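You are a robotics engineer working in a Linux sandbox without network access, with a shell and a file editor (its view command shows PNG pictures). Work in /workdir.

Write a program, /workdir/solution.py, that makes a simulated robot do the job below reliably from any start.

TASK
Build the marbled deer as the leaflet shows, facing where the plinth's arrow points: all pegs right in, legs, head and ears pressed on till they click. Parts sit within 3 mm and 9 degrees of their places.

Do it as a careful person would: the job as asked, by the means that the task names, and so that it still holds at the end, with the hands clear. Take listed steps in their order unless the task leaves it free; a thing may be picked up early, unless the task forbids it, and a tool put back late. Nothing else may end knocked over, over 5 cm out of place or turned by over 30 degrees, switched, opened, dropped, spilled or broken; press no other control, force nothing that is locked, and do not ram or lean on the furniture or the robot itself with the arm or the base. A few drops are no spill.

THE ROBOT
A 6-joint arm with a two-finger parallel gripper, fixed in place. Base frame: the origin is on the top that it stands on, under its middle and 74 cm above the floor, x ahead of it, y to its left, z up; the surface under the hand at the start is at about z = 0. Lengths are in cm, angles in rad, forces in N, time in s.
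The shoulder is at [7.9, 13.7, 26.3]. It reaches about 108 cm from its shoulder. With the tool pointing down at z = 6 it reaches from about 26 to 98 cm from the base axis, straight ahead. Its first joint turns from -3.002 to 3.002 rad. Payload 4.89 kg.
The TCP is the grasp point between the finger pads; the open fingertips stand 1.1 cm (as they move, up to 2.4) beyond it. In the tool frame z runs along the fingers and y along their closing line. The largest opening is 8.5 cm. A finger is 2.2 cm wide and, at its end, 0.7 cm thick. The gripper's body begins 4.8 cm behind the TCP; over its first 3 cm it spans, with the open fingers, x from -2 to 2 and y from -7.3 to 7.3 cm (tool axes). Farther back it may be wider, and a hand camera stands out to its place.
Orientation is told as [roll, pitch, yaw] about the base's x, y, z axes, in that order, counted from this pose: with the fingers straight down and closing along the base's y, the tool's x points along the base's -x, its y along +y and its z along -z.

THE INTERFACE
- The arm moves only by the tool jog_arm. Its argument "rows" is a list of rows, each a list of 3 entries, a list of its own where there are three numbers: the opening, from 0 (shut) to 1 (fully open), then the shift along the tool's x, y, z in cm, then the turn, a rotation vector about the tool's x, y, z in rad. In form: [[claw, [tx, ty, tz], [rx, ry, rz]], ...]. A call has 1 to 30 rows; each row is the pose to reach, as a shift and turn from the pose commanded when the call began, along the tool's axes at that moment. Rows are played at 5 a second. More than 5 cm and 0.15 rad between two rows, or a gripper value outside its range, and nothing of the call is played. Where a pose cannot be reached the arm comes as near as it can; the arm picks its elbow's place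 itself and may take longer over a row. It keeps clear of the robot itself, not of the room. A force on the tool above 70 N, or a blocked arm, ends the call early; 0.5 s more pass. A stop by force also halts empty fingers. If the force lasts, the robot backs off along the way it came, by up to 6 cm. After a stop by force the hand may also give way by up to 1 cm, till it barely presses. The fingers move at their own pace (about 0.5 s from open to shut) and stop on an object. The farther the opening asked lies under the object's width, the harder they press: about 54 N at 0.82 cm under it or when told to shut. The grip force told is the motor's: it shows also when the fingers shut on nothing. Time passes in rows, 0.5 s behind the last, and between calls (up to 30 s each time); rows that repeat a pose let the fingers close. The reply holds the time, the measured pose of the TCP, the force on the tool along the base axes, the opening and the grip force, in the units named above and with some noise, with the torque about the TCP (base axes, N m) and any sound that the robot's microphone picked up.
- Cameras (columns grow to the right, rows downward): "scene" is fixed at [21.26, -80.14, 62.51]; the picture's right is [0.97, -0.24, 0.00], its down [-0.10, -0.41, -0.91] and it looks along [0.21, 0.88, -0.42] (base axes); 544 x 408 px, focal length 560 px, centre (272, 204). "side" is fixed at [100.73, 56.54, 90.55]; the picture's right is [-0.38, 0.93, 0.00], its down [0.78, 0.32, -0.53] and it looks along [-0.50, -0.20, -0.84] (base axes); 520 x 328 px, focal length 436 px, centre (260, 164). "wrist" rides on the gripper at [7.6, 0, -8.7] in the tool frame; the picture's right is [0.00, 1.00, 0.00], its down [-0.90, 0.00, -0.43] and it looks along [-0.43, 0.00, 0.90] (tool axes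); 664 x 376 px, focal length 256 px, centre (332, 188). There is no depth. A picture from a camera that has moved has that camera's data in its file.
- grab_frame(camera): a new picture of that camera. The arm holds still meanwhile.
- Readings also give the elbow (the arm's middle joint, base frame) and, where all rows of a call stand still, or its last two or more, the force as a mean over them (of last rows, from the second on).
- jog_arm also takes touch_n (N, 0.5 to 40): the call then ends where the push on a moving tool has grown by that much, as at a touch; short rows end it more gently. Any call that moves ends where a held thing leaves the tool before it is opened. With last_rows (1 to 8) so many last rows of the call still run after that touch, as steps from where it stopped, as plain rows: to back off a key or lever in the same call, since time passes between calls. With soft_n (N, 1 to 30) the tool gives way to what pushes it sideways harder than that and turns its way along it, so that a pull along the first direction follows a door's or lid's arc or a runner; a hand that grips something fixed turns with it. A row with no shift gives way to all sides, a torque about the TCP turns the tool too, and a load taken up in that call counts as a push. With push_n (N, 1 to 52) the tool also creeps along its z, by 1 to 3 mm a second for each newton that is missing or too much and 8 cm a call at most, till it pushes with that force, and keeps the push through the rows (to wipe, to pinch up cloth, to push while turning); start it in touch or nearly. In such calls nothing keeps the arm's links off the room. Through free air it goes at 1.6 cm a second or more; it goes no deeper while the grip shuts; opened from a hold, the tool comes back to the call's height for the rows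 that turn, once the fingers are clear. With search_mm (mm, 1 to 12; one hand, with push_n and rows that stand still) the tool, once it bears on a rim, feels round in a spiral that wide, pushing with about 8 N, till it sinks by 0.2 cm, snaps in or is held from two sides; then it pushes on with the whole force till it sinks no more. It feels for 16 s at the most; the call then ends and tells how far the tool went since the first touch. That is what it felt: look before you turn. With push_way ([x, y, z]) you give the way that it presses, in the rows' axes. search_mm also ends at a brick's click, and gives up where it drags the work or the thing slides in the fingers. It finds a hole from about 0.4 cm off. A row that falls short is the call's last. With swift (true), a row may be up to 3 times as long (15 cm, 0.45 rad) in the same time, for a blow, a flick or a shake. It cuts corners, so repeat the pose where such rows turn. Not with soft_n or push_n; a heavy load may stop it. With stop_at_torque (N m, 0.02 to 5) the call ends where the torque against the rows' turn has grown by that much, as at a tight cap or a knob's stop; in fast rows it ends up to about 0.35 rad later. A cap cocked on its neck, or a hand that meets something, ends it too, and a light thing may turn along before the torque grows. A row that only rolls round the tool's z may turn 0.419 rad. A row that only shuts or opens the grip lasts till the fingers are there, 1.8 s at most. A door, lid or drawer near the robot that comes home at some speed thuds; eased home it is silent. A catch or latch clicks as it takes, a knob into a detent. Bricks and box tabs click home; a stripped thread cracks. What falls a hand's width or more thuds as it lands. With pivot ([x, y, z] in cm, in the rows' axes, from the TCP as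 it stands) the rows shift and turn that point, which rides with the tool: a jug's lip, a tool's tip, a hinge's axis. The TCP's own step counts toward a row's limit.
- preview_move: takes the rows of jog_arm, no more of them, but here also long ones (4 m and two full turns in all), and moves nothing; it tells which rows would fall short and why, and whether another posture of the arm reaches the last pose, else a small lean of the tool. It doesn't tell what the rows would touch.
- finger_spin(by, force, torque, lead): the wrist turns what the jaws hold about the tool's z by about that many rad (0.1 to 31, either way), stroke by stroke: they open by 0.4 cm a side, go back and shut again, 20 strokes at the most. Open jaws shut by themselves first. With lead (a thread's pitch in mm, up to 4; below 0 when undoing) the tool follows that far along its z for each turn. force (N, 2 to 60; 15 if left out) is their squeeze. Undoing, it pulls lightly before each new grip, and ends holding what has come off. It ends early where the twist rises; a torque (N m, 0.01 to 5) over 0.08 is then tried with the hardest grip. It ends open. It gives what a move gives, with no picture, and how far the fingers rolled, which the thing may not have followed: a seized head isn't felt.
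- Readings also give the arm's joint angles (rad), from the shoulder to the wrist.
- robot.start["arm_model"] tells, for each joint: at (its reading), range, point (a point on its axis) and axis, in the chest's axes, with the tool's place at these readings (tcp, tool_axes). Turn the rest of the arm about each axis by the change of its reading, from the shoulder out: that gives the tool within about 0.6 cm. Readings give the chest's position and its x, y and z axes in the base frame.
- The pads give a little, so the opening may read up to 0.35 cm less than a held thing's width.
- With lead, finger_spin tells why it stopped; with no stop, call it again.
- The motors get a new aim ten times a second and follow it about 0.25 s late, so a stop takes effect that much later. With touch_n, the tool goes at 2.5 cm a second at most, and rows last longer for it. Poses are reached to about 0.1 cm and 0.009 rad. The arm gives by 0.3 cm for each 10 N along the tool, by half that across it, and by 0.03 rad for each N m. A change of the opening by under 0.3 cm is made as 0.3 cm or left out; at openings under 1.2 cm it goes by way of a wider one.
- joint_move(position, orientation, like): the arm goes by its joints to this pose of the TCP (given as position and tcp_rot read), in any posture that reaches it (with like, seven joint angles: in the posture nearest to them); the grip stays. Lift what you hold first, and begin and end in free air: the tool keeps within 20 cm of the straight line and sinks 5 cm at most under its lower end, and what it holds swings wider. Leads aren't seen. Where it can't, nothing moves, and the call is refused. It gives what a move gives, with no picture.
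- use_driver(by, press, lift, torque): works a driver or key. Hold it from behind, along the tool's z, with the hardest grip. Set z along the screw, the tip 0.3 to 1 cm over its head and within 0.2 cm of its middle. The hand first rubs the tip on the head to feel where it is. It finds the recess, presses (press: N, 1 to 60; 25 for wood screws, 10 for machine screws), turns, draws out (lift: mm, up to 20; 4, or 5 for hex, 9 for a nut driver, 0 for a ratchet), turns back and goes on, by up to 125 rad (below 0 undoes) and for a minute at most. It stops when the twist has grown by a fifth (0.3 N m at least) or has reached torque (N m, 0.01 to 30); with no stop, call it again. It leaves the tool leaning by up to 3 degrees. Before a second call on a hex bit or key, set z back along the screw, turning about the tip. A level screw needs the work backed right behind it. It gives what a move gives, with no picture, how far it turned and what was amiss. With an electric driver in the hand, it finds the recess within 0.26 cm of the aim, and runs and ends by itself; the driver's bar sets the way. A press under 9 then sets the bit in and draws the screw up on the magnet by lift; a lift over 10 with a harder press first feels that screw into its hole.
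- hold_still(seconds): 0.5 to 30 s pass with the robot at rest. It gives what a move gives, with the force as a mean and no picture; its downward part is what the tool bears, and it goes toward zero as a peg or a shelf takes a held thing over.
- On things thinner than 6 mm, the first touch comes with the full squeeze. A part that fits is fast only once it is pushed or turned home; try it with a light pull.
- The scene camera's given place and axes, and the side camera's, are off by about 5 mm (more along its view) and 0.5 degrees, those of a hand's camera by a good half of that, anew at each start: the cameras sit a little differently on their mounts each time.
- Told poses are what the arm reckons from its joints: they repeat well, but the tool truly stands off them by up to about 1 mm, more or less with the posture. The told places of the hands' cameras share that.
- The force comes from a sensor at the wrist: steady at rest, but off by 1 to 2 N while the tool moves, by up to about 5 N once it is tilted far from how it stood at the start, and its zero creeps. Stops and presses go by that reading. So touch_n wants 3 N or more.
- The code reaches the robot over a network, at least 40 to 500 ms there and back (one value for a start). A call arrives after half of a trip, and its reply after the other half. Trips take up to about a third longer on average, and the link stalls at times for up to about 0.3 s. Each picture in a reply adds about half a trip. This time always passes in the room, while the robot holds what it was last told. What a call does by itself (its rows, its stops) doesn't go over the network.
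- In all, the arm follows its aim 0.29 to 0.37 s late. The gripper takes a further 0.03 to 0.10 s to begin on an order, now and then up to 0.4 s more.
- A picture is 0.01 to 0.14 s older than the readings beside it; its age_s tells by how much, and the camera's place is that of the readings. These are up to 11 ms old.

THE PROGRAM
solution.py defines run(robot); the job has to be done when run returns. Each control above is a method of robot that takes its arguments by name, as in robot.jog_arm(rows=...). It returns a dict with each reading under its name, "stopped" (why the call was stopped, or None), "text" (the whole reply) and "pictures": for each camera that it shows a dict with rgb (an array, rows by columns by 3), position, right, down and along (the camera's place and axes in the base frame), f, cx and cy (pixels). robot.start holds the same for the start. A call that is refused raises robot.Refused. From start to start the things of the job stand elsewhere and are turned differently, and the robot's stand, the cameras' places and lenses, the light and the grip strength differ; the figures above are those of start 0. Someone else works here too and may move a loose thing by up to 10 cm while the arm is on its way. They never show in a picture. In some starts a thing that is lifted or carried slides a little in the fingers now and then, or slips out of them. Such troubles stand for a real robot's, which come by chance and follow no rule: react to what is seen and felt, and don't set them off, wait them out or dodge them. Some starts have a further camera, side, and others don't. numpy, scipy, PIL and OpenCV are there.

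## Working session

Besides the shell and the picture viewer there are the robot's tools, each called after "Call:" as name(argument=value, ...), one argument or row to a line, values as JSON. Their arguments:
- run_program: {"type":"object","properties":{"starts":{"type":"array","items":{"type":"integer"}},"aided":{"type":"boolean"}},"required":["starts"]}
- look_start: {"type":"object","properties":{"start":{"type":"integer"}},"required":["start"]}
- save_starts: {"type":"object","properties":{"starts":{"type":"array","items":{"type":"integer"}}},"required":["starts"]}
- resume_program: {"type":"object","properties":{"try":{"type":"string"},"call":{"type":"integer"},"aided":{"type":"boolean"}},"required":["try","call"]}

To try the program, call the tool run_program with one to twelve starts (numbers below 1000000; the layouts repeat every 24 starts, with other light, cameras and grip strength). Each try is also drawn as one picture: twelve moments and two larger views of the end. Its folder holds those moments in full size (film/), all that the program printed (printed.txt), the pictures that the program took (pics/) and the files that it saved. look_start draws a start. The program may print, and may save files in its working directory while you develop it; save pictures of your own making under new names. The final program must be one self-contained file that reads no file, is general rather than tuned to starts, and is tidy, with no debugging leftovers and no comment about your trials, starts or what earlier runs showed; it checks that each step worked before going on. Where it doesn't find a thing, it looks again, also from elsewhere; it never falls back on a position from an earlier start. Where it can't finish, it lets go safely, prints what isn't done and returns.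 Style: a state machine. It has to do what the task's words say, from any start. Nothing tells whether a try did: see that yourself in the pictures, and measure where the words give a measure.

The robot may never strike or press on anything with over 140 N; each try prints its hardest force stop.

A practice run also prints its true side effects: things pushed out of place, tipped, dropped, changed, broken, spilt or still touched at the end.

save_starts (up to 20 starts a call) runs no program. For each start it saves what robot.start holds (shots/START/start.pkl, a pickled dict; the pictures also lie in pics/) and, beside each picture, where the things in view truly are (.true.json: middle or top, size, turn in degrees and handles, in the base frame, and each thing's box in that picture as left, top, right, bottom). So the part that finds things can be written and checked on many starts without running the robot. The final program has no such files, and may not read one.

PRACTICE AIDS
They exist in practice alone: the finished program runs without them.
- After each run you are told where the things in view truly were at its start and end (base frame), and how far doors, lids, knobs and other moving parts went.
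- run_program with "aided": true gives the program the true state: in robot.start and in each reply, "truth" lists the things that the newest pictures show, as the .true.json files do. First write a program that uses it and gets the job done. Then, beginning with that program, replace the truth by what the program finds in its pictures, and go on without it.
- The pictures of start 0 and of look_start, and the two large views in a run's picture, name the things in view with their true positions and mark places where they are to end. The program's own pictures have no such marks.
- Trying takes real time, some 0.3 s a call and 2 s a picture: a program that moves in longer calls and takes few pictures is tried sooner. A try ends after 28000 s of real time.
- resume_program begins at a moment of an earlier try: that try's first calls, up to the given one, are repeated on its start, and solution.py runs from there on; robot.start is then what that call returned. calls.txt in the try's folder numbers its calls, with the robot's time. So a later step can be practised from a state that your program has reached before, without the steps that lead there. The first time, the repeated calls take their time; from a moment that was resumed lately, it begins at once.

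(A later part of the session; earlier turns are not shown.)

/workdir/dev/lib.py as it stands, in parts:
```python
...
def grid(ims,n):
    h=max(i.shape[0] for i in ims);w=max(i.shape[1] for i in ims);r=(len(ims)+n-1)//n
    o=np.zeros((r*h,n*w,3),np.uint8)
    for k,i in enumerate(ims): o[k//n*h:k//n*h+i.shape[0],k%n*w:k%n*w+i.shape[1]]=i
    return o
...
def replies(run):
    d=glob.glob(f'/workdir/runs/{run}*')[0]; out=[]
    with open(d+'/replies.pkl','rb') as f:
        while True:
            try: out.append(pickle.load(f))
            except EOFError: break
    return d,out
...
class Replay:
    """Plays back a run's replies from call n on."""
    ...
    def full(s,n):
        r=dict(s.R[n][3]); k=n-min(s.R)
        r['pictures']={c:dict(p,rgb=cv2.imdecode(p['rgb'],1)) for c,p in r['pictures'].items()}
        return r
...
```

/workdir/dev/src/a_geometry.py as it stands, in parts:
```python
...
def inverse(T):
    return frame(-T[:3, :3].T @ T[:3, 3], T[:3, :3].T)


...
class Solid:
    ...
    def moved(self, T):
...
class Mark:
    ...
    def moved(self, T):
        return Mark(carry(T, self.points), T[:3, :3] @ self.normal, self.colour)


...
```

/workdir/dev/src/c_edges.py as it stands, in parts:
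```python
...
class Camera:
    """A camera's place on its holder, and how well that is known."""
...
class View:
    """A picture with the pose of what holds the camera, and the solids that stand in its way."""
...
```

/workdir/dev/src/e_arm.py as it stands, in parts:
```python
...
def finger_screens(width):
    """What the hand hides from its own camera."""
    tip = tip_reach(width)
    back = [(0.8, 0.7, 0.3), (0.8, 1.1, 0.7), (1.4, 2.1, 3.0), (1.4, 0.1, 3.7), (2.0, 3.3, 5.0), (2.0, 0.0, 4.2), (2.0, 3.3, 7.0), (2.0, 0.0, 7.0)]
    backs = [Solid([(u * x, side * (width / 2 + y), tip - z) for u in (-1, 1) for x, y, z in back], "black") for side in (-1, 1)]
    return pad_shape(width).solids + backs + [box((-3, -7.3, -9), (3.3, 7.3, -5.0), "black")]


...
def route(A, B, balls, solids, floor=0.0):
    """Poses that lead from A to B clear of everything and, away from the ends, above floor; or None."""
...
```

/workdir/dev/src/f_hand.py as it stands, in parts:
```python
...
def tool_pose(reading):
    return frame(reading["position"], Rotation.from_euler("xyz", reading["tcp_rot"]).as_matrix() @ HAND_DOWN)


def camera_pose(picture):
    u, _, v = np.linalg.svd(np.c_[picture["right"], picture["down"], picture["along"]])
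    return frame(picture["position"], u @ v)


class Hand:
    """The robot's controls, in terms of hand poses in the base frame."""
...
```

Call:
run_program(
  starts=[24,25,26,27,28,29,30,31,32,33,34,35],
  aided=true,
)

```text
start 24: the program ran to its end; ended at 41 s after 27 calls; force stops 0; side effects: none; picture: runs/014_start24/film.png
truly, at the start (base frame, cm): deer plinth middle [49.2, 27.8, 1.6], turned 41.0 degrees; deer body middle [34.5, 24.4, 4.6], turned 49.0 degrees; bell collar middle [15.6, 25.5, 0.6], turned -113.0 degrees; deer antler middle [65.0, 50.0, 4.3], turned 29.0 degrees; deer arm middle [61.7, 62.4, 2.7], turned 164.0 degrees; deer antler middle [69.0, 52.2, 4.3], turned -151.0 degrees; deer arm middle [64.6, 70.8, 2.7], turned 123.0 degrees; deer muzzle middle [60.5, 22.3, 1.3], turned -64.0 degrees; deer tail middle [34.0, 39.6, 1.0], turned 163.0 degrees; deer leg middle [41.9, 16.8, 1.6], turned -49.0 degrees; deer leg middle [33.0, 3.1, 1.6], turned -33.0 degrees; deer head middle [26.3, 16.5, 3.4], turned -89.0 degrees; deer ear middle [58.6, 42.4, 1.0], turned 153.0 degrees; deer ear middle [52.3, 72.6, 0.5], turned 86.0 degrees; leaflet middle [28.0, 55.5, 13.3], turned 47.0 degrees
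truly, at the end (base frame, cm): deer plinth middle [49.2, 27.8, 1.6], turned 41.0 degrees; deer body middle [34.5, 24.4, 4.6], turned 49.0 degrees; bell collar middle [15.6, 25.5, 0.6], turned -113.0 degrees; deer antler middle [65.0, 50.0, 4.3], turned 29.0 degrees; deer arm middle [61.7, 62.4, 2.7], turned 164.0 degrees; deer antler middle [69.0, 52.2, 4.3], turned -151.0 degrees; deer arm middle [64.6, 70.8, 2.7], turned 123.0 degrees; deer muzzle middle [60.5, 22.3, 1.3], turned -64.0 degrees; deer tail middle [34.0, 39.6, 1.0], turned 163.0 degrees; deer leg middle [41.9, 16.8, 1.6], turned -49.0 degrees; deer leg middle [33.0, 3.1, 1.6], turned -33.0 degrees; deer head middle [26.3, 16.5, 3.4], turned -89.0 degrees; deer ear middle [58.6, 42.4, 1.0], turned 153.0 degrees; deer ear middle [52.3, 72.6, 0.5], turned 86.0 degrees; parts block middle [68.6, 48.2, 1.2], turned 29.0 degrees; leaflet middle [28.0, 55.5, 13.3], turned 47.0 degrees

start 25: the program crashed; ended at 21 s after 14 calls; force stops 0; side effects: none; picture: runs/014_start25/film.png
truly, at the start (base frame, cm): deer plinth middle [22.4, 62.4, 1.6], turned 90.0 degrees; deer body middle [19.4, 49.3, 4.6], turned 74.0 degrees; bell collar middle [28.0, 28.4, 0.6], turned -9.0 degrees; deer antler middle [15.9, 82.3, 4.3], turned 91.0 degrees; deer arm middle [41.5, 74.5, 2.7], turned -78.0 degrees; deer antler middle [15.8, 86.8, 4.3], turned -89.0 degrees; deer arm middle [33.0, 85.3, 2.7], turned -46.0 degrees; deer muzzle middle [40.7, 65.5, 1.3], turned -9.0 degrees; deer tail middle [8.7, 51.1, 1.0], turned -121.0 degrees; deer leg middle [34.6, 54.7, 1.6], turned -30.0 degrees; deer leg middle [34.2, 44.4, 1.6], turned -94.0 degrees; deer head middle [16.7, 29.3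, 3.4], turned -168.0 degrees; deer ear middle [11.8, 67.3, 0.5], turned -86.0 degrees; deer ear middle [-4.8, 95.1, 0.5], turned 20.0 degrees
truly, at the end (base frame, cm): deer plinth middle [22.4, 62.4, 1.6], turned 90.0 degrees; deer body middle [19.4, 49.3, 4.6], turned 74.0 degrees; bell collar middle [28.0, 28.4, 0.6], turned -9.0 degrees; deer antler middle [15.9, 82.3, 4.3], turned 91.0 degrees; deer arm middle [41.5, 74.5, 2.7], turned -78.0 degrees; deer antler middle [15.8, 86.8, 4.3], turned -89.0 degrees; deer arm middle [33.0, 85.3, 2.7], turned -46.0 degrees; deer muzzle middle [40.7, 65.5, 1.3], turned -9.0 degrees; deer tail middle [8.7, 51.1, 1.0], turned -121.0 degrees; deer leg middle [34.6, 54.7, 1.6], turned -30.0 degrees; deer leg middle [34.2, 44.4, 1.6], turned -94.0 degrees; deer head middle [16.7, 29.3, 3.4], turned -168.0 degrees; deer ear middle [11.8, 67.3, 0.5], turned -86.0 degrees; deer ear middle [-4.8, 95.1, 0.5], turned 20.0 degrees
Traceback (most recent call last):
  File "solution.py", line 1692, in run
    try: b.look_at(carry(L, (x, y, 0)), 3, slant=-0.4, distance=35)
                         ^
UnboundLocalError: cannot access local variable 'L' where it is not associated with a value

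start 26: the program ran to its end; ended at 46 s after 27 calls; force stops 0; side effects: none; picture: runs/014_start26/film.png
truly, at the start (base frame, cm): deer plinth middle [5.6, 55.0, 1.6], turned 90.0 degrees; deer body middle [27.0, 44.8, 4.6], turned -55.0 degrees; bell collar middle [0.6, 40.5, 0.6], turned -52.0 degrees; deer antler middle [0.4, 79.2, 4.3], turned 61.0 degrees; deer arm middle [1.2, 96.6, 2.7], turned -21.0 degrees; deer antler middle [2.6, 83.1, 4.3], turned -119.0 degrees; deer arm middle [21.6, 67.5, 2.7], turned 83.0 degrees; deer muzzle middle [17.5, 57.6, 1.3], turned 128.0 degrees; deer tail middle [-15.9, 80.5, 1.0], turned -42.0 degrees; deer leg middle [18.4, 50.3, 2.9], turned 90.0 degrees; deer leg middle [11.2, 39.3, 1.6], turned 125.0 degrees; deer head middle [5.3, 27.8, 3.4], turned -145.0 degrees; deer ear middle [3.8, 77.6, 0.9], turned -171.0 degrees; deer ear middle [3.0, 90.3, 0.6], turned -75.0 degrees; leaflet middle [-22.3, 46.1, 13.3], turned 93.0 degrees
truly, at the end (base frame, cm): deer plinth middle [5.6, 55.0, 1.6], turned 90.0 degrees; deer body middle [27.0, 44.8, 4.6], turned -55.0 degrees; bell collar middle [0.6, 40.5, 0.6], turned -52.0 degrees; deer antler middle [0.4, 79.2, 4.3], turned 61.0 degrees; deer arm middle [1.2, 96.6, 2.7], turned -21.0 degrees; deer antler middle [2.6, 83.1, 4.3], turned -119.0 degrees; deer arm middle [21.6, 67.5, 2.7], turned 83.0 degrees; deer muzzle middle [17.5, 57.6, 1.3], turned 128.0 degrees; deer tail middle [-15.9, 80.5, 1.0], turned -42.0 degrees; deer leg middle [18.4, 50.3, 2.9], turned 90.0 degrees; deer leg middle [11.2, 39.3, 1.6], turned 125.0 degrees; deer head middle [5.3, 27.8, 3.4], turned -145.0 degrees; deer ear middle [3.8, 77.6, 0.9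], turned -171.0 degrees; deer ear middle [3.0, 90.3, 0.6], turned -75.0 degrees; parts block middle [4.3, 79.6, 1.2], turned 61.0 degrees; leaflet middle [-22.3, 46.1, 13.3], turned 93.0 degrees

start 27: the program crashed; ended at 29 s after 14 calls; force stops 0; side effects: none; picture: runs/014_start27/film.png
truly, at the start (base frame, cm): deer plinth middle [17.8, 54.7, 1.6], turned 73.0 degrees; deer body middle [19.9, 30.5, 4.6], turned -86.0 degrees; bell collar middle [7.5, 42.3, 0.6], turned 92.0 degrees; deer antler middle [8.9, 78.9, 4.3], turned 84.0 degrees; deer arm middle [4.9, 63.5, 2.7], turned -69.0 degrees; deer antler middle [9.3, 83.4, 4.3], turned -96.0 degrees; deer arm middle [26.4, 76.7, 2.7], turned -119.0 degrees; deer muzzle middle [-8.7, 79.4, 1.3], turned -81.0 degrees; deer tail middle [39.2, 61.9, 1.0], turned 59.0 degrees; deer leg middle [31.8, 53.9, 1.6], turned -127.0 degrees; deer leg middle [39.4, 44.1, 1.6], turned -25.0 degrees; deer head middle [7.2, 31.2, 3.4], turned 115.0 degrees; deer ear middle [5.7, 74.5, 0.5], turned -149.0 degrees; deer ear middle [-0.6, 88.0, 0.5], turned 132.0 degrees
truly, at the end (base frame, cm): deer plinth middle [17.8, 54.7, 1.6], turned 73.0 degrees; deer body middle [19.9, 30.5, 4.6], turned -86.0 degrees; bell collar middle [7.5, 42.3, 0.6], turned 92.0 degrees; deer antler middle [8.9, 78.9, 4.3], turned 84.0 degrees; deer arm middle [4.9, 63.5, 2.7], turned -69.0 degrees; deer antler middle [9.3, 83.4, 4.3], turned -96.0 degrees; deer arm middle [26.4, 76.7, 2.7], turned -119.0 degrees; deer muzzle middle [-8.7, 79.4, 1.3], turned -81.0 degrees; deer tail middle [39.2, 61.9, 1.0], turned 59.0 degrees; deer leg middle [31.8, 53.9, 1.6], turned -127.0 degrees; deer leg middle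 [39.4, 44.1, 1.6], turned -25.0 degrees; deer head middle [7.2, 31.2, 3.4], turned 115.0 degrees; deer ear middle [5.7, 74.5, 0.5], turned -149.0 degrees; deer ear middle [-0.6, 88.0, 0.5], turned 132.0 degrees
Traceback (most recent call last):
  File "solution.py", line 1692, in run
    try: b.look_at(carry(L, (x, y, 0)), 3, slant=-0.4, distance=35)
                         ^
UnboundLocalError: cannot access local variable 'L' where it is not associated with a value

start 28: the program ran to its end; ended at 46 s after 26 calls; force stops 0; side effects: none; picture: runs/014_start28/film.png
truly, at the start (base frame, cm): deer plinth middle [17.6, 55.7, 1.6], turned 114.0 degrees; deer body middle [21.0, 20.6, 4.6], turned -28.0 degrees; bell collar middle [33.9, 44.7, 0.6], turned 147.0 degrees; deer antler middle [13.2, 79.1, 4.3], turned 81.0 degrees; deer arm middle [-12.5, 89.8, 2.7], turned -1.0 degrees; deer antler middle [14.0, 83.6, 4.3], turned -99.0 degrees; deer arm middle [35.9, 62.4, 2.7], turned -39.0 degrees; deer muzzle middle [35.5, 55.7, 1.3], turned 94.0 degrees; deer tail middle [-3.3, 80.4, 1.0], turned -147.0 degrees; deer leg middle [12.9, 39.9, 1.6], turned 90.0 degrees; deer leg middle [20.7, 30.1, 1.6], turned -136.0 degrees; deer head middle [4.4, 40.8, 3.4], turned -94.0 degrees; deer ear middle [2.9, 59.5, 0.5], turned 3.0 degrees; deer ear middle [11.9, 90.3, 0.5], turned -42.0 degrees; leaflet middle [-12.6, 47.8, 13.3], turned 83.0 degrees; parts block middle [16.8, 80.9, 1.2], turned 81.0 degrees
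truly, at the end (base frame, cm): deer plinth middle [17.6, 55.7, 1.6], turned 114.0 degrees; deer body middle [21.0, 20.6, 4.6], turned -28.0 degrees; bell collar middle [33.9, 44.7, 0.6], turned 147.0 degrees; deer antler middle [13.2, 79.1, 4.3], turned 81.0 degrees; deer arm middle [-12.5, 89.8, 2.7], turned -1.0 degrees; deer antler middle [14.0, 83.6, 4.3], turned -99.0 degrees; deer arm middle [35.9, 62.4, 2.7], turned -39.0 degrees; deer muzzle middle [35.5, 55.7, 1.3], turned 94.0 degrees; deer tail middle [-3.3, 80.4, 1.0], turned -147.0 degrees; deer leg middle [12.9, 39.9, 1.6], turned 90.0 degrees; deer leg middle [20.7, 30.1, 1.6], turned -136.0 degrees; deer head middle [4.4, 40.8, 3.4], turned -94.0 degrees; deer ear middle [2.9, 59.5, 0.5], turned 3.0 degrees; deer ear middle [11.9, 90.3, 0.5], turned -42.0 degrees; parts block middle [16.8, 80.9, 1.2], turned 81.0 degrees; leaflet middle [-12.6, 47.8, 13.3], turned 83.0 degrees

start 29: the program crashed; ended at 29 s after 16 calls; force stops 0; side effects: none; picture: runs/014_start29/film.png
truly, at the start (base frame, cm): deer plinth middle [38.2, -49.1, 1.6], turned -40.0 degrees; deer body middle [26.9, -33.8, 4.6], turned -176.0 degrees; bell collar middle [0.8, -38.9, 0.6], turned -131.0 degrees; deer antler middle [59.9, -60.2, 4.3], turned -48.0 degrees; deer arm middle [48.9, -37.4, 2.7], turned -56.0 degrees; deer antler middle [63.0, -63.6, 4.3], turned 132.0 degrees; deer arm middle [31.1, -64.6, 2.7], turned -95.0 degrees; deer muzzle middle [35.9, -26.6, 1.3], turned -178.0 degrees; deer tail middle [55.1, -77.2, 1.0], turned 156.0 degrees; deer leg middle [20.1, -51.9, 1.6], turned 92.0 degrees; deer leg middle [11.6, -41.3, 1.6], turned 118.0 degrees; deer head middle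 [19.3, -21.2, 3.4], turned 115.0 degrees; deer ear middle [54.9, -43.3, 0.5], turned -39.0 degrees; deer ear middle [70.3, -66.7, 0.5], turned 170.0 degrees
truly, at the end (base frame, cm): deer plinth middle [38.2, -49.1, 1.6], turned -40.0 degrees; deer body middle [26.9, -33.8, 4.6], turned -176.0 degrees; bell collar middle [0.8, -38.9, 0.6], turned -131.0 degrees; deer antler middle [59.9, -60.2, 4.3], turned -48.0 degrees; deer arm middle [48.9, -37.4, 2.7], turned -56.0 degrees; deer antler middle [63.0, -63.6, 4.3], turned 132.0 degrees; deer arm middle [31.1, -64.6, 2.7], turned -95.0 degrees; deer muzzle middle [35.9, -26.6, 1.3], turned -178.0 degrees; deer tail middle [55.1, -77.2, 1.0], turned 156.0 degrees; deer leg middle [20.1, -51.9, 1.6], turned 92.0 degrees; deer leg middle [11.6, -41.3, 1.6], turned 118.0 degrees; deer head middle [19.3, -21.2, 3.4], turned 115.0 degrees; deer ear middle [54.9, -43.3, 0.5], turned -39.0 degrees; deer ear middle [70.3, -66.7, 0.5], turned 170.0 degrees
Traceback (most recent call last):
  File "solution.py", line 1692, in run
    try: b.look_at(carry(L, (x, y, 0)), 3, slant=-0.4, distance=35)
                         ^
UnboundLocalError: cannot access local variable 'L' where it is not associated with a value

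start 30: the program crashed; ended at 24 s after 15 calls; force stops 0; side effects: none; picture: runs/014_start30/film.png
truly, at the start (base frame, cm): deer plinth middle [43.0, 33.5, 1.6], turned 43.0 degrees; deer body middle [25.5, 29.1, 4.6], turned -66.0 degrees; bell collar middle [33.4, -0.4, 0.6], turned 3.0 degrees; deer antler middle [56.1, 52.7, 4.3], turned 28.0 degrees; deer arm middle [52.3, 72.8, 2.7], turned -86.0 degrees; deer antler middle [60.1, 54.8, 4.3], turned -152.0 degrees; deer arm middle [63.1, 34.4, 2.7], turned 95.0 degrees; deer muzzle middle [56.8, 20.2, 1.3], turned -114.0 degrees; deer tail middle [29.9, 39.7, 1.0], turned -131.0 degrees; deer leg middle [39.0, 14.9, 1.6], turned -22.0 degrees; deer leg middle [34.0, 23.5, 1.6], turned -43.0 degrees; deer head middle [17.1, 21.0, 3.4], turned 146.0 degrees; deer ear middle [41.1, 45.8, 0.5], turned 156.0 degrees; deer ear middle [45.4, 65.0, 0.5], turned 15.0 degrees; parts block middle [59.7, 50.9, 1.2], turned 28.0 degrees
truly, at the end (base frame, cm): deer plinth middle [43.0, 33.5, 1.6], turned 43.0 degrees; deer body middle [25.5, 29.1, 4.6], turned -66.0 degrees; bell collar middle [33.4, -0.4, 0.6], turned 3.0 degrees; deer antler middle [56.1, 52.7, 4.3], turned 28.0 degrees; deer arm middle [52.3, 72.8, 2.7], turned -86.0 degrees; deer antler middle [60.1, 54.8, 4.3], turned -152.0 degrees; deer arm middle [63.1, 34.4, 2.7], turned 95.0 degrees; deer muzzle middle [56.8, 20.2, 1.3], turned -114.0 degrees; deer tail middle [29.9, 39.7, 1.0], turned -131.0 degrees; deer leg middle [39.0, 14.9, 1.6], turned -22.0 degrees; deer leg middle [34.0, 23.5, 1.6], turned -43.0 degrees; deer head middle [17.1, 21.0, 3.4], turned 146.0 degrees; deer ear middle [41.1, 45.8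, 0.5], turned 156.0 degrees; deer ear middle [45.4, 65.0, 0.5], turned 15.0 degrees
Traceback (most recent call last):
  File "solution.py", line 1692, in run
    try: b.look_at(carry(L, (x, y, 0)), 3, slant=-0.4, distance=35)
                         ^
UnboundLocalError: cannot access local variable 'L' where it is not associated with a value

start 31: the program ran to its end; ended at 46 s after 26 calls; force stops 0; side effects: none; picture: runs/014_start31/film.png
truly, at the start (base frame, cm): deer plinth middle [14.2, 60.7, 1.6], turned 89.0 degrees; deer body middle [32.5, 41.4, 4.6], turned -3.0 degrees; bell collar middle [27.2, 52.4, 0.6], turned 166.0 degrees; deer antler middle [12.2, 81.3, 4.3], turned 91.0 degrees; deer arm middle [8.0, 45.2, 2.7], turned -162.0 degrees; deer antler middle [12.1, 85.8, 4.3], turned -89.0 degrees; deer arm middle [1.0, 72.0, 2.7], turned 93.0 degrees; deer muzzle middle [30.8, 62.4, 1.3], turned -43.0 degrees; deer tail middle [29.6, 80.1, 1.0], turned 27.0 degrees; deer leg middle [18.1, 47.9, 1.6], turned -111.0 degrees; deer leg middle [14.5, 35.8, 2.9], turned 79.0 degrees; deer head middle [4.0, 35.8, 3.4], turned -170.0 degrees; deer ear middle [2.2, 57.9, 0.5], turned -13.0 degrees; deer ear middle [4.3, 79.5, 0.5], turned 91.0 degrees; leaflet middle [-13.6, 65.8, 13.3], turned 90.0 degrees; parts block middle [15.4, 83.6, 1.2], turned 91.0 degrees
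truly, at the end (base frame, cm): deer plinth middle [14.2, 60.7, 1.6], turned 89.0 degrees; deer body middle [32.5, 41.4, 4.6], turned -3.0 degrees; bell collar middle [27.2, 52.4, 0.6], turned 166.0 degrees; deer antler middle [12.2, 81.3, 4.3], turned 91.0 degrees; deer arm middle [8.0, 45.2, 2.7], turned -162.0 degrees; deer antler middle [12.1, 85.8, 4.3], turned -89.0 degrees; deer arm middle [1.0, 72.0, 2.7], turned 93.0 degrees; deer muzzle middle [30.8, 62.4, 1.3], turned -43.0 degrees; deer tail middle [29.6, 80.1, 1.0], turned 27.0 degrees; deer leg middle [18.1, 47.9, 1.6], turned -111.0 degrees; deer leg middle [14.5, 35.8, 2.9], turned 79.0 degrees; deer head middle [4.0, 35.8, 3.4], turned -170.0 degrees; deer ear middle [2.2, 57.9, 0.5], turned -13.0 degrees; deer ear middle [4.3, 79.5, 0.5], turned 91.0 degrees; parts block middle [15.4, 83.6, 1.2], turned 91.0 degrees; leaflet middle [-13.6, 65.8, 13.3], turned 90.0 degrees

start 32: the program ran to its end; ended at 43 s after 27 calls; force stops 0; side effects: none; picture: runs/014_start32/film.png
truly, at the start (base frame, cm): deer plinth middle [49.9, 34.9, 1.6], turned 45.0 degrees; deer body middle [55.9, 22.6, 4.6], turned 79.0 degrees; bell collar middle [39.0, 26.8, 0.6], turned -91.0 degrees; deer antler middle [61.2, 54.3, 4.3], turned 52.0 degrees; deer arm middle [66.6, 33.7, 2.7], turned -25.0 degrees; deer antler middle [64.0, 57.8, 4.3], turned -128.0 degrees; deer arm middle [47.3, 47.0, 2.7], turned 44.0 degrees; deer muzzle middle [33.7, 39.1, 1.3], turned 167.0 degrees; deer tail middle [60.9, 30.0, 1.0], turned 167.0 degrees; deer leg middle [48.7, 17.3, 1.6], turned 141.0 degrees; deer leg middle [50.4, 5.8, 1.6], turned -130.0 degrees; deer head middle [30.2, 17.2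, 3.4], turned 52.0 degrees; deer ear middle [49.7, 53.4, 0.5], turned -119.0 degrees; deer ear middle [52.1, 74.0, 0.5], turned -82.0 degrees; leaflet middle [26.5, 54.4, 13.3], turned 51.0 degrees
truly, at the end (base frame, cm): deer plinth middle [49.9, 34.9, 1.6], turned 45.0 degrees; deer body middle [55.9, 22.6, 4.6], turned 79.0 degrees; bell collar middle [39.0, 26.8, 0.6], turned -91.0 degrees; deer antler middle [61.2, 54.3, 4.3], turned 52.0 degrees; deer arm middle [66.6, 33.7, 2.7], turned -25.0 degrees; deer antler middle [64.0, 57.8, 4.3], turned -128.0 degrees; deer arm middle [47.3, 47.0, 2.7], turned 44.0 degrees; deer muzzle middle [33.7, 39.1, 1.3], turned 167.0 degrees; deer tail middle [60.9, 30.0, 1.0], turned 167.0 degrees; deer leg middle [48.7, 17.3, 1.6], turned 141.0 degrees; deer leg middle [50.4, 5.8, 1.6], turned -130.0 degrees; deer head middle [30.2, 17.2, 3.4], turned 52.0 degrees; deer ear middle [49.7, 53.4, 0.5], turned -119.0 degrees; deer ear middle [52.1, 74.0, 0.5], turned -82.0 degrees; parts block middle [65.1, 54.0, 1.2], turned 52.0 degrees; leaflet middle [26.5, 54.4, 13.3], turned 51.0 degrees

start 33: the program crashed; ended at 24 s after 14 calls; force stops 0; side effects: none; picture: runs/014_start33/film.png
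truly, at the start (base frame, cm): deer plinth middle [23.7, 50.3, 1.6], turned -61.0 degrees; deer body middle [16.7, 33.7, 4.6], turned 153.0 degrees; bell collar middle [32.1, 29.4, 0.6], turned 93.0 degrees; deer antler middle [13.1, 70.2, 4.3], turned 90.0 degrees; deer arm middle [7.5, 82.4, 2.7], turned -63.0 degrees; deer antler middle [13.1, 74.8, 4.3], turned -90.0 degrees; deer arm middle [19.9, 93.5, 2.7], turned -77.0 degrees; deer muzzle middle [27.5, 68.2, 1.3], turned -170.0 degrees; deer tail middle [34.6, 75.1, 1.0], turned 112.0 degrees; deer leg middle [27.0, 35.9, 2.9], turned 95.0 degrees; deer leg middle [39.8, 47.3, 1.6], turned -65.0 degrees; deer head middle [17.6, 19.9, 3.4], turned 60.0 degrees; deer ear middle [9.9, 61.3, 0.7], turned -113.0 degrees; deer ear middle [10.4, 90.6, 0.5], turned -163.0 degrees
truly, at the end (base frame, cm): deer plinth middle [23.7, 50.3, 1.6], turned -61.0 degrees; deer body middle [16.7, 33.7, 4.6], turned 153.0 degrees; bell collar middle [32.1, 29.4, 0.6], turned 93.0 degrees; deer antler middle [13.1, 70.2, 4.3], turned 90.0 degrees; deer arm middle [7.5, 82.4, 2.7], turned -63.0 degrees; deer antler middle [13.1, 74.8, 4.3], turned -90.0 degrees; deer arm middle [19.9, 93.5, 2.7], turned -77.0 degrees; deer muzzle middle [27.5, 68.2, 1.3], turned -170.0 degrees; deer tail middle [34.6, 75.1, 1.0], turned 112.0 degrees; deer leg middle [27.0, 35.9, 2.9], turned 95.0 degrees; deer leg middle [39.8, 47.3, 1.6], turned -65.0 degrees; deer head middle [17.6, 19.9, 3.4], turned 60.0 degrees; deer ear middle [9.9, 61.3, 0.7], turned -113.0 degrees; deer ear middle [10.4, 90.6, 0.5], turned -163.0 degrees
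Traceback (most recent call last):
  File "solution.py", line 1692, in run
    try: b.look_at(carry(L, (x, y, 0)), 3, slant=-0.4, distance=35)
                         ^
UnboundLocalError: cannot access local variable 'L' where it is not associated with a value

start 34: the program ran to its end; ended at 39 s after 26 calls; force stops 0; side effects: none; picture: runs/014_start34/film.png
truly, at the start (base frame, cm): deer plinth middle [17.8, 56.1, 1.6], turned -169.0 degrees; deer body middle [12.9, 39.1, 4.6], turned 80.0 degrees; bell collar middle [18.8, 23.9, 0.6], turned -126.0 degrees; deer antler middle [10.6, 78.3, 4.3], turned 78.0 degrees; deer arm middle [38.8, 51.3, 2.7], turned 81.0 degrees; deer antler middle [11.5, 82.7, 4.3], turned -102.0 degrees; deer arm middle [37.1, 63.6, 2.7], turned 6.0 degrees; deer muzzle middle [30.0, 56.1, 1.3], turned -117.0 degrees; deer tail middle [34.6, 70.6, 1.0], turned -118.0 degrees; deer leg middle [23.4, 43.3, 1.6], turned 60.0 degrees; deer leg middle [28.4, 35.0, 2.9], turned 70.0 degrees; deer head middle [8.6, 26.8, 3.4], turned 121.0 degrees; deer ear middle [1.5, 80.1, 0.5], turned -16.0 degrees; deer ear middle [16.0, 89.4, 0.9], turned 135.0 degrees; leaflet middle [-11.9, 53.7, 13.3], turned 87.0 degrees
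truly, at the end (base frame, cm): deer plinth middle [17.8, 56.1, 1.6], turned -169.0 degrees; deer body middle [12.9, 39.1, 4.6], turned 80.0 degrees; bell collar middle [18.8, 23.9, 0.6], turned -126.0 degrees; deer antler middle [10.6, 78.3, 4.3], turned 78.0 degrees; deer arm middle [38.8, 51.3, 2.7], turned 81.0 degrees; deer antler middle [11.5, 82.7, 4.3], turned -102.0 degrees; deer arm middle [37.1, 63.6, 2.7], turned 6.0 degrees; deer muzzle middle [30.0, 56.1, 1.3], turned -117.0 degrees; deer tail middle [34.6, 70.6, 1.0], turned -118.0 degrees; deer leg middle [23.4, 43.3, 1.6], turned 60.0 degrees; deer leg middle [28.4, 35.0, 2.9], turned 70.0 degrees; deer head middle [8.6, 26.8, 3.4], turned 121.0 degrees; deer ear middle [1.5, 80.1, 0.5], turned -16.0 degrees; deer ear middle [16.0, 89.4, 0.9], turned 135.0 degrees; parts block middle [14.2, 79.8, 1.2], turned 78.0 degrees; leaflet middle [-11.9, 53.7, 13.3], turned 87.0 degrees

start 35: the program ran to its end; ended at 40 s after 27 calls; force stops 0; side effects: none; picture: runs/014_start35/film.png
truly, at the start (base frame, cm): deer plinth middle [48.9, 36.4, 1.6], turned 49.0 degrees; deer body middle [34.6, 43.6, 4.6], turned -127.0 degrees; bell collar middle [33.3, 1.7, 0.6], turned 139.0 degrees; deer antler middle [56.6, 56.6, 4.3], turned 47.0 degrees; deer arm middle [78.0, 46.5, 2.7], turned 88.0 degrees; deer antler middle [59.7, 59.9, 4.3], turned -133.0 degrees; deer arm middle [61.2, 79.3, 2.7], turned 45.0 degrees; deer muzzle middle [69.9, 33.4, 1.3], turned 11.0 degrees; deer tail middle [62.5, 39.3, 1.0], turned 46.0 degrees; deer leg middle [45.2, 18.7, 1.6], turned -88.0 degrees; deer leg middle [30.7, 25.6, 1.6], turned 33.0 degrees; deer head middle [15.8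, 20.7, 3.4], turned 107.0 degrees; deer ear middle [43.9, 55.6, 0.5], turned -64.0 degrees; deer ear middle [54.9, 70.3, 0.5], turned -1.0 degrees; leaflet middle [24.5, 56.7, 13.3], turned 45.0 degrees
truly, at the end (base frame, cm): deer plinth middle [48.9, 36.4, 1.6], turned 49.0 degrees; deer body middle [34.6, 43.6, 4.6], turned -127.0 degrees; bell collar middle [33.3, 1.7, 0.6], turned 139.0 degrees; deer antler middle [56.6, 56.6, 4.3], turned 47.0 degrees; deer arm middle [78.0, 46.5, 2.7], turned 88.0 degrees; deer antler middle [59.7, 59.9, 4.3], turned -133.0 degrees; deer arm middle [61.2, 79.3, 2.7], turned 45.0 degrees; deer muzzle middle [69.9, 33.4, 1.3], turned 11.0 degrees; deer tail middle [62.5, 39.3, 1.0], turned 46.0 degrees; deer leg middle [45.2, 18.7, 1.6], turned -88.0 degrees; deer leg middle [30.7, 25.6, 1.6], turned 33.0 degrees; deer head middle [15.8, 20.7, 3.4], turned 107.0 degrees; deer ear middle [43.9, 55.6, 0.5], turned -64.0 degrees; deer ear middle [54.9, 70.3, 0.5], turned -1.0 degrees; parts block middle [60.5, 56.1, 1.2], turned 47.0 degrees; leaflet middle [24.5, 56.7, 13.3], turned 45.0 degrees
```

```bash
cd /workdir/dev
cat >> lib.py <<'E'
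def run_views(run):
    """all pictures of a run as (n, camera name, View), and the truth"""
    rp=Replay(run); hand=Hand(rp); out=[]; tr={}; reading=rp.start
    for n in sorted(rp.R):
        r=rp.full(n)
        for t in r.get('truth',[]): tr[t['name']+str(np.round(t['centre']))]=t
        if 'position' in r: reading=r
        for c,p in r['pictures'].items():
            if c=='wrist':
                H=camera_pose(p)@inverse(hand.told_mount); v=View(p,H,hand.camera,[s.moved(H) for s in finger_screens(min(reading['width'],8.5))])
            else: v=View(p,camera_pose(p),Camera(np.eye(4)))
            v.hand=tool_pose(reading); out.append((n,c,v))
    return out,list(tr.values())
def bgr(v): return np.clip(v.rgb*v.grey,0,255).astype(np.uint8)[:,:,::-1].copy()
E
cat > t.py <<'E'
from lib import *
V,tr=run_views('014_start35'); print([(n,c) for n,c,v in V])
cv2.imwrite('/tmp/a.png',grid([bgr(V[i][2]) for i in (6,7,8,9,11,14)],2))
E
python3 t.py
```

```text
[(0, 'scene'), (0, 'wrist'), (0, 'side'), (2, 'scene'), (3, 'wrist'), (4, 'side'), (7, 'wrist'), (10, 'wrist'), (13, 'wrist'), (14, 'scene'), (15, 'side'), (17, 'wrist'), (19, 'wrist'), (21, 'wrist'), (23, 'wrist'), (25, 'wrist'), (27, 'wrist')]
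```

View /tmp/a.png

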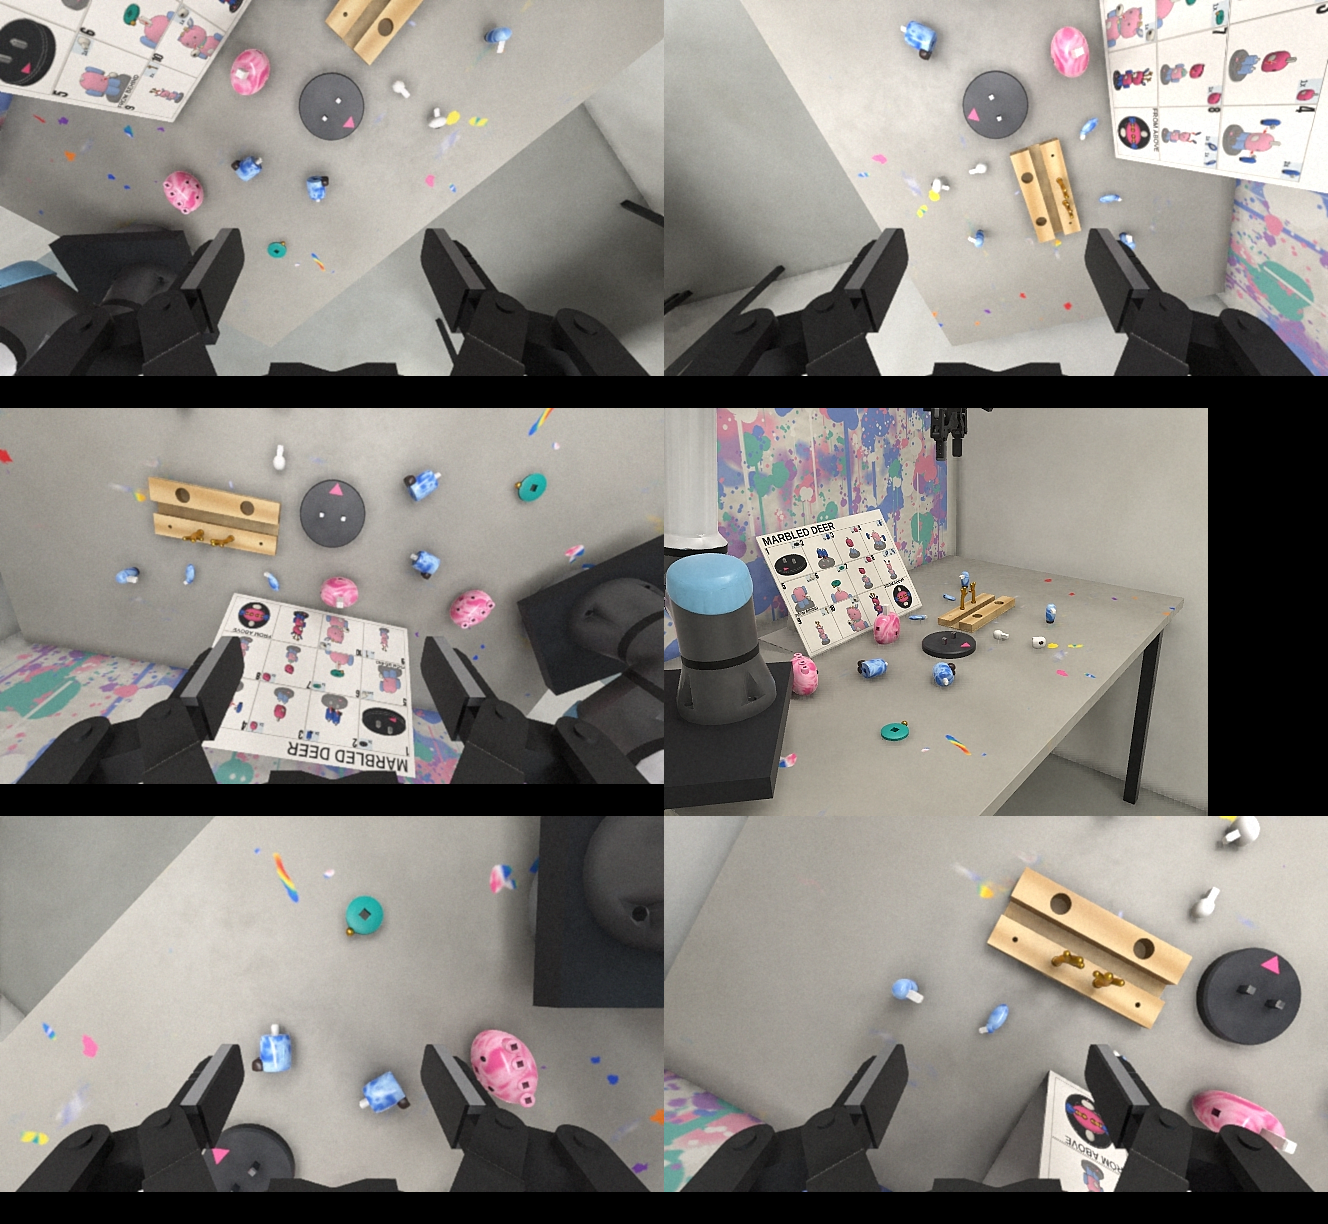

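```bash
cd /workdir; ls; ls dev dev/src; wc -l dev/src/*.py dev/*.py
```

```text
dev
mont.py
pics
runs
shots
solution.py
start0
tab.py
dev:
base.py
build.py
devkit.py
fitshape.py
lib.py
main_aided.py
main_collect.py
objs.pkl
params.pkl
shapes0.py
sheet.py
show.py
src
t.py
tri.py

dev/src:
a_geometry.py
b_parts.py
c_edges.py
d_fit.py
e_arm.py
f_hand.py
g_grasps.py
h_recognise.py
head.py
i_table.py
j_builder.py
   204 dev/src/a_geometry.py
   131 dev/src/b_parts.py
   171 dev/src/c_edges.py
    76 dev/src/d_fit.py
   226 dev/src/e_arm.py
   113 dev/src/f_hand.py
   143 dev/src/g_grasps.py
   155 dev/src/h_recognise.py
    11 dev/src/head.py
    81 dev/src/i_table.py
   262 dev/src/j_builder.py
    99 dev/base.py
    16 dev/build.py
    73 dev/devkit.py
   103 dev/fitshape.py
    70 dev/lib.py
    30 dev/main_aided.py
    24 dev/main_collect.py
    65 dev/shapes0.py
    12 dev/sheet.py
    14 dev/show.py
     3 dev/t.py
    10 dev/tri.py
  2092 total
```

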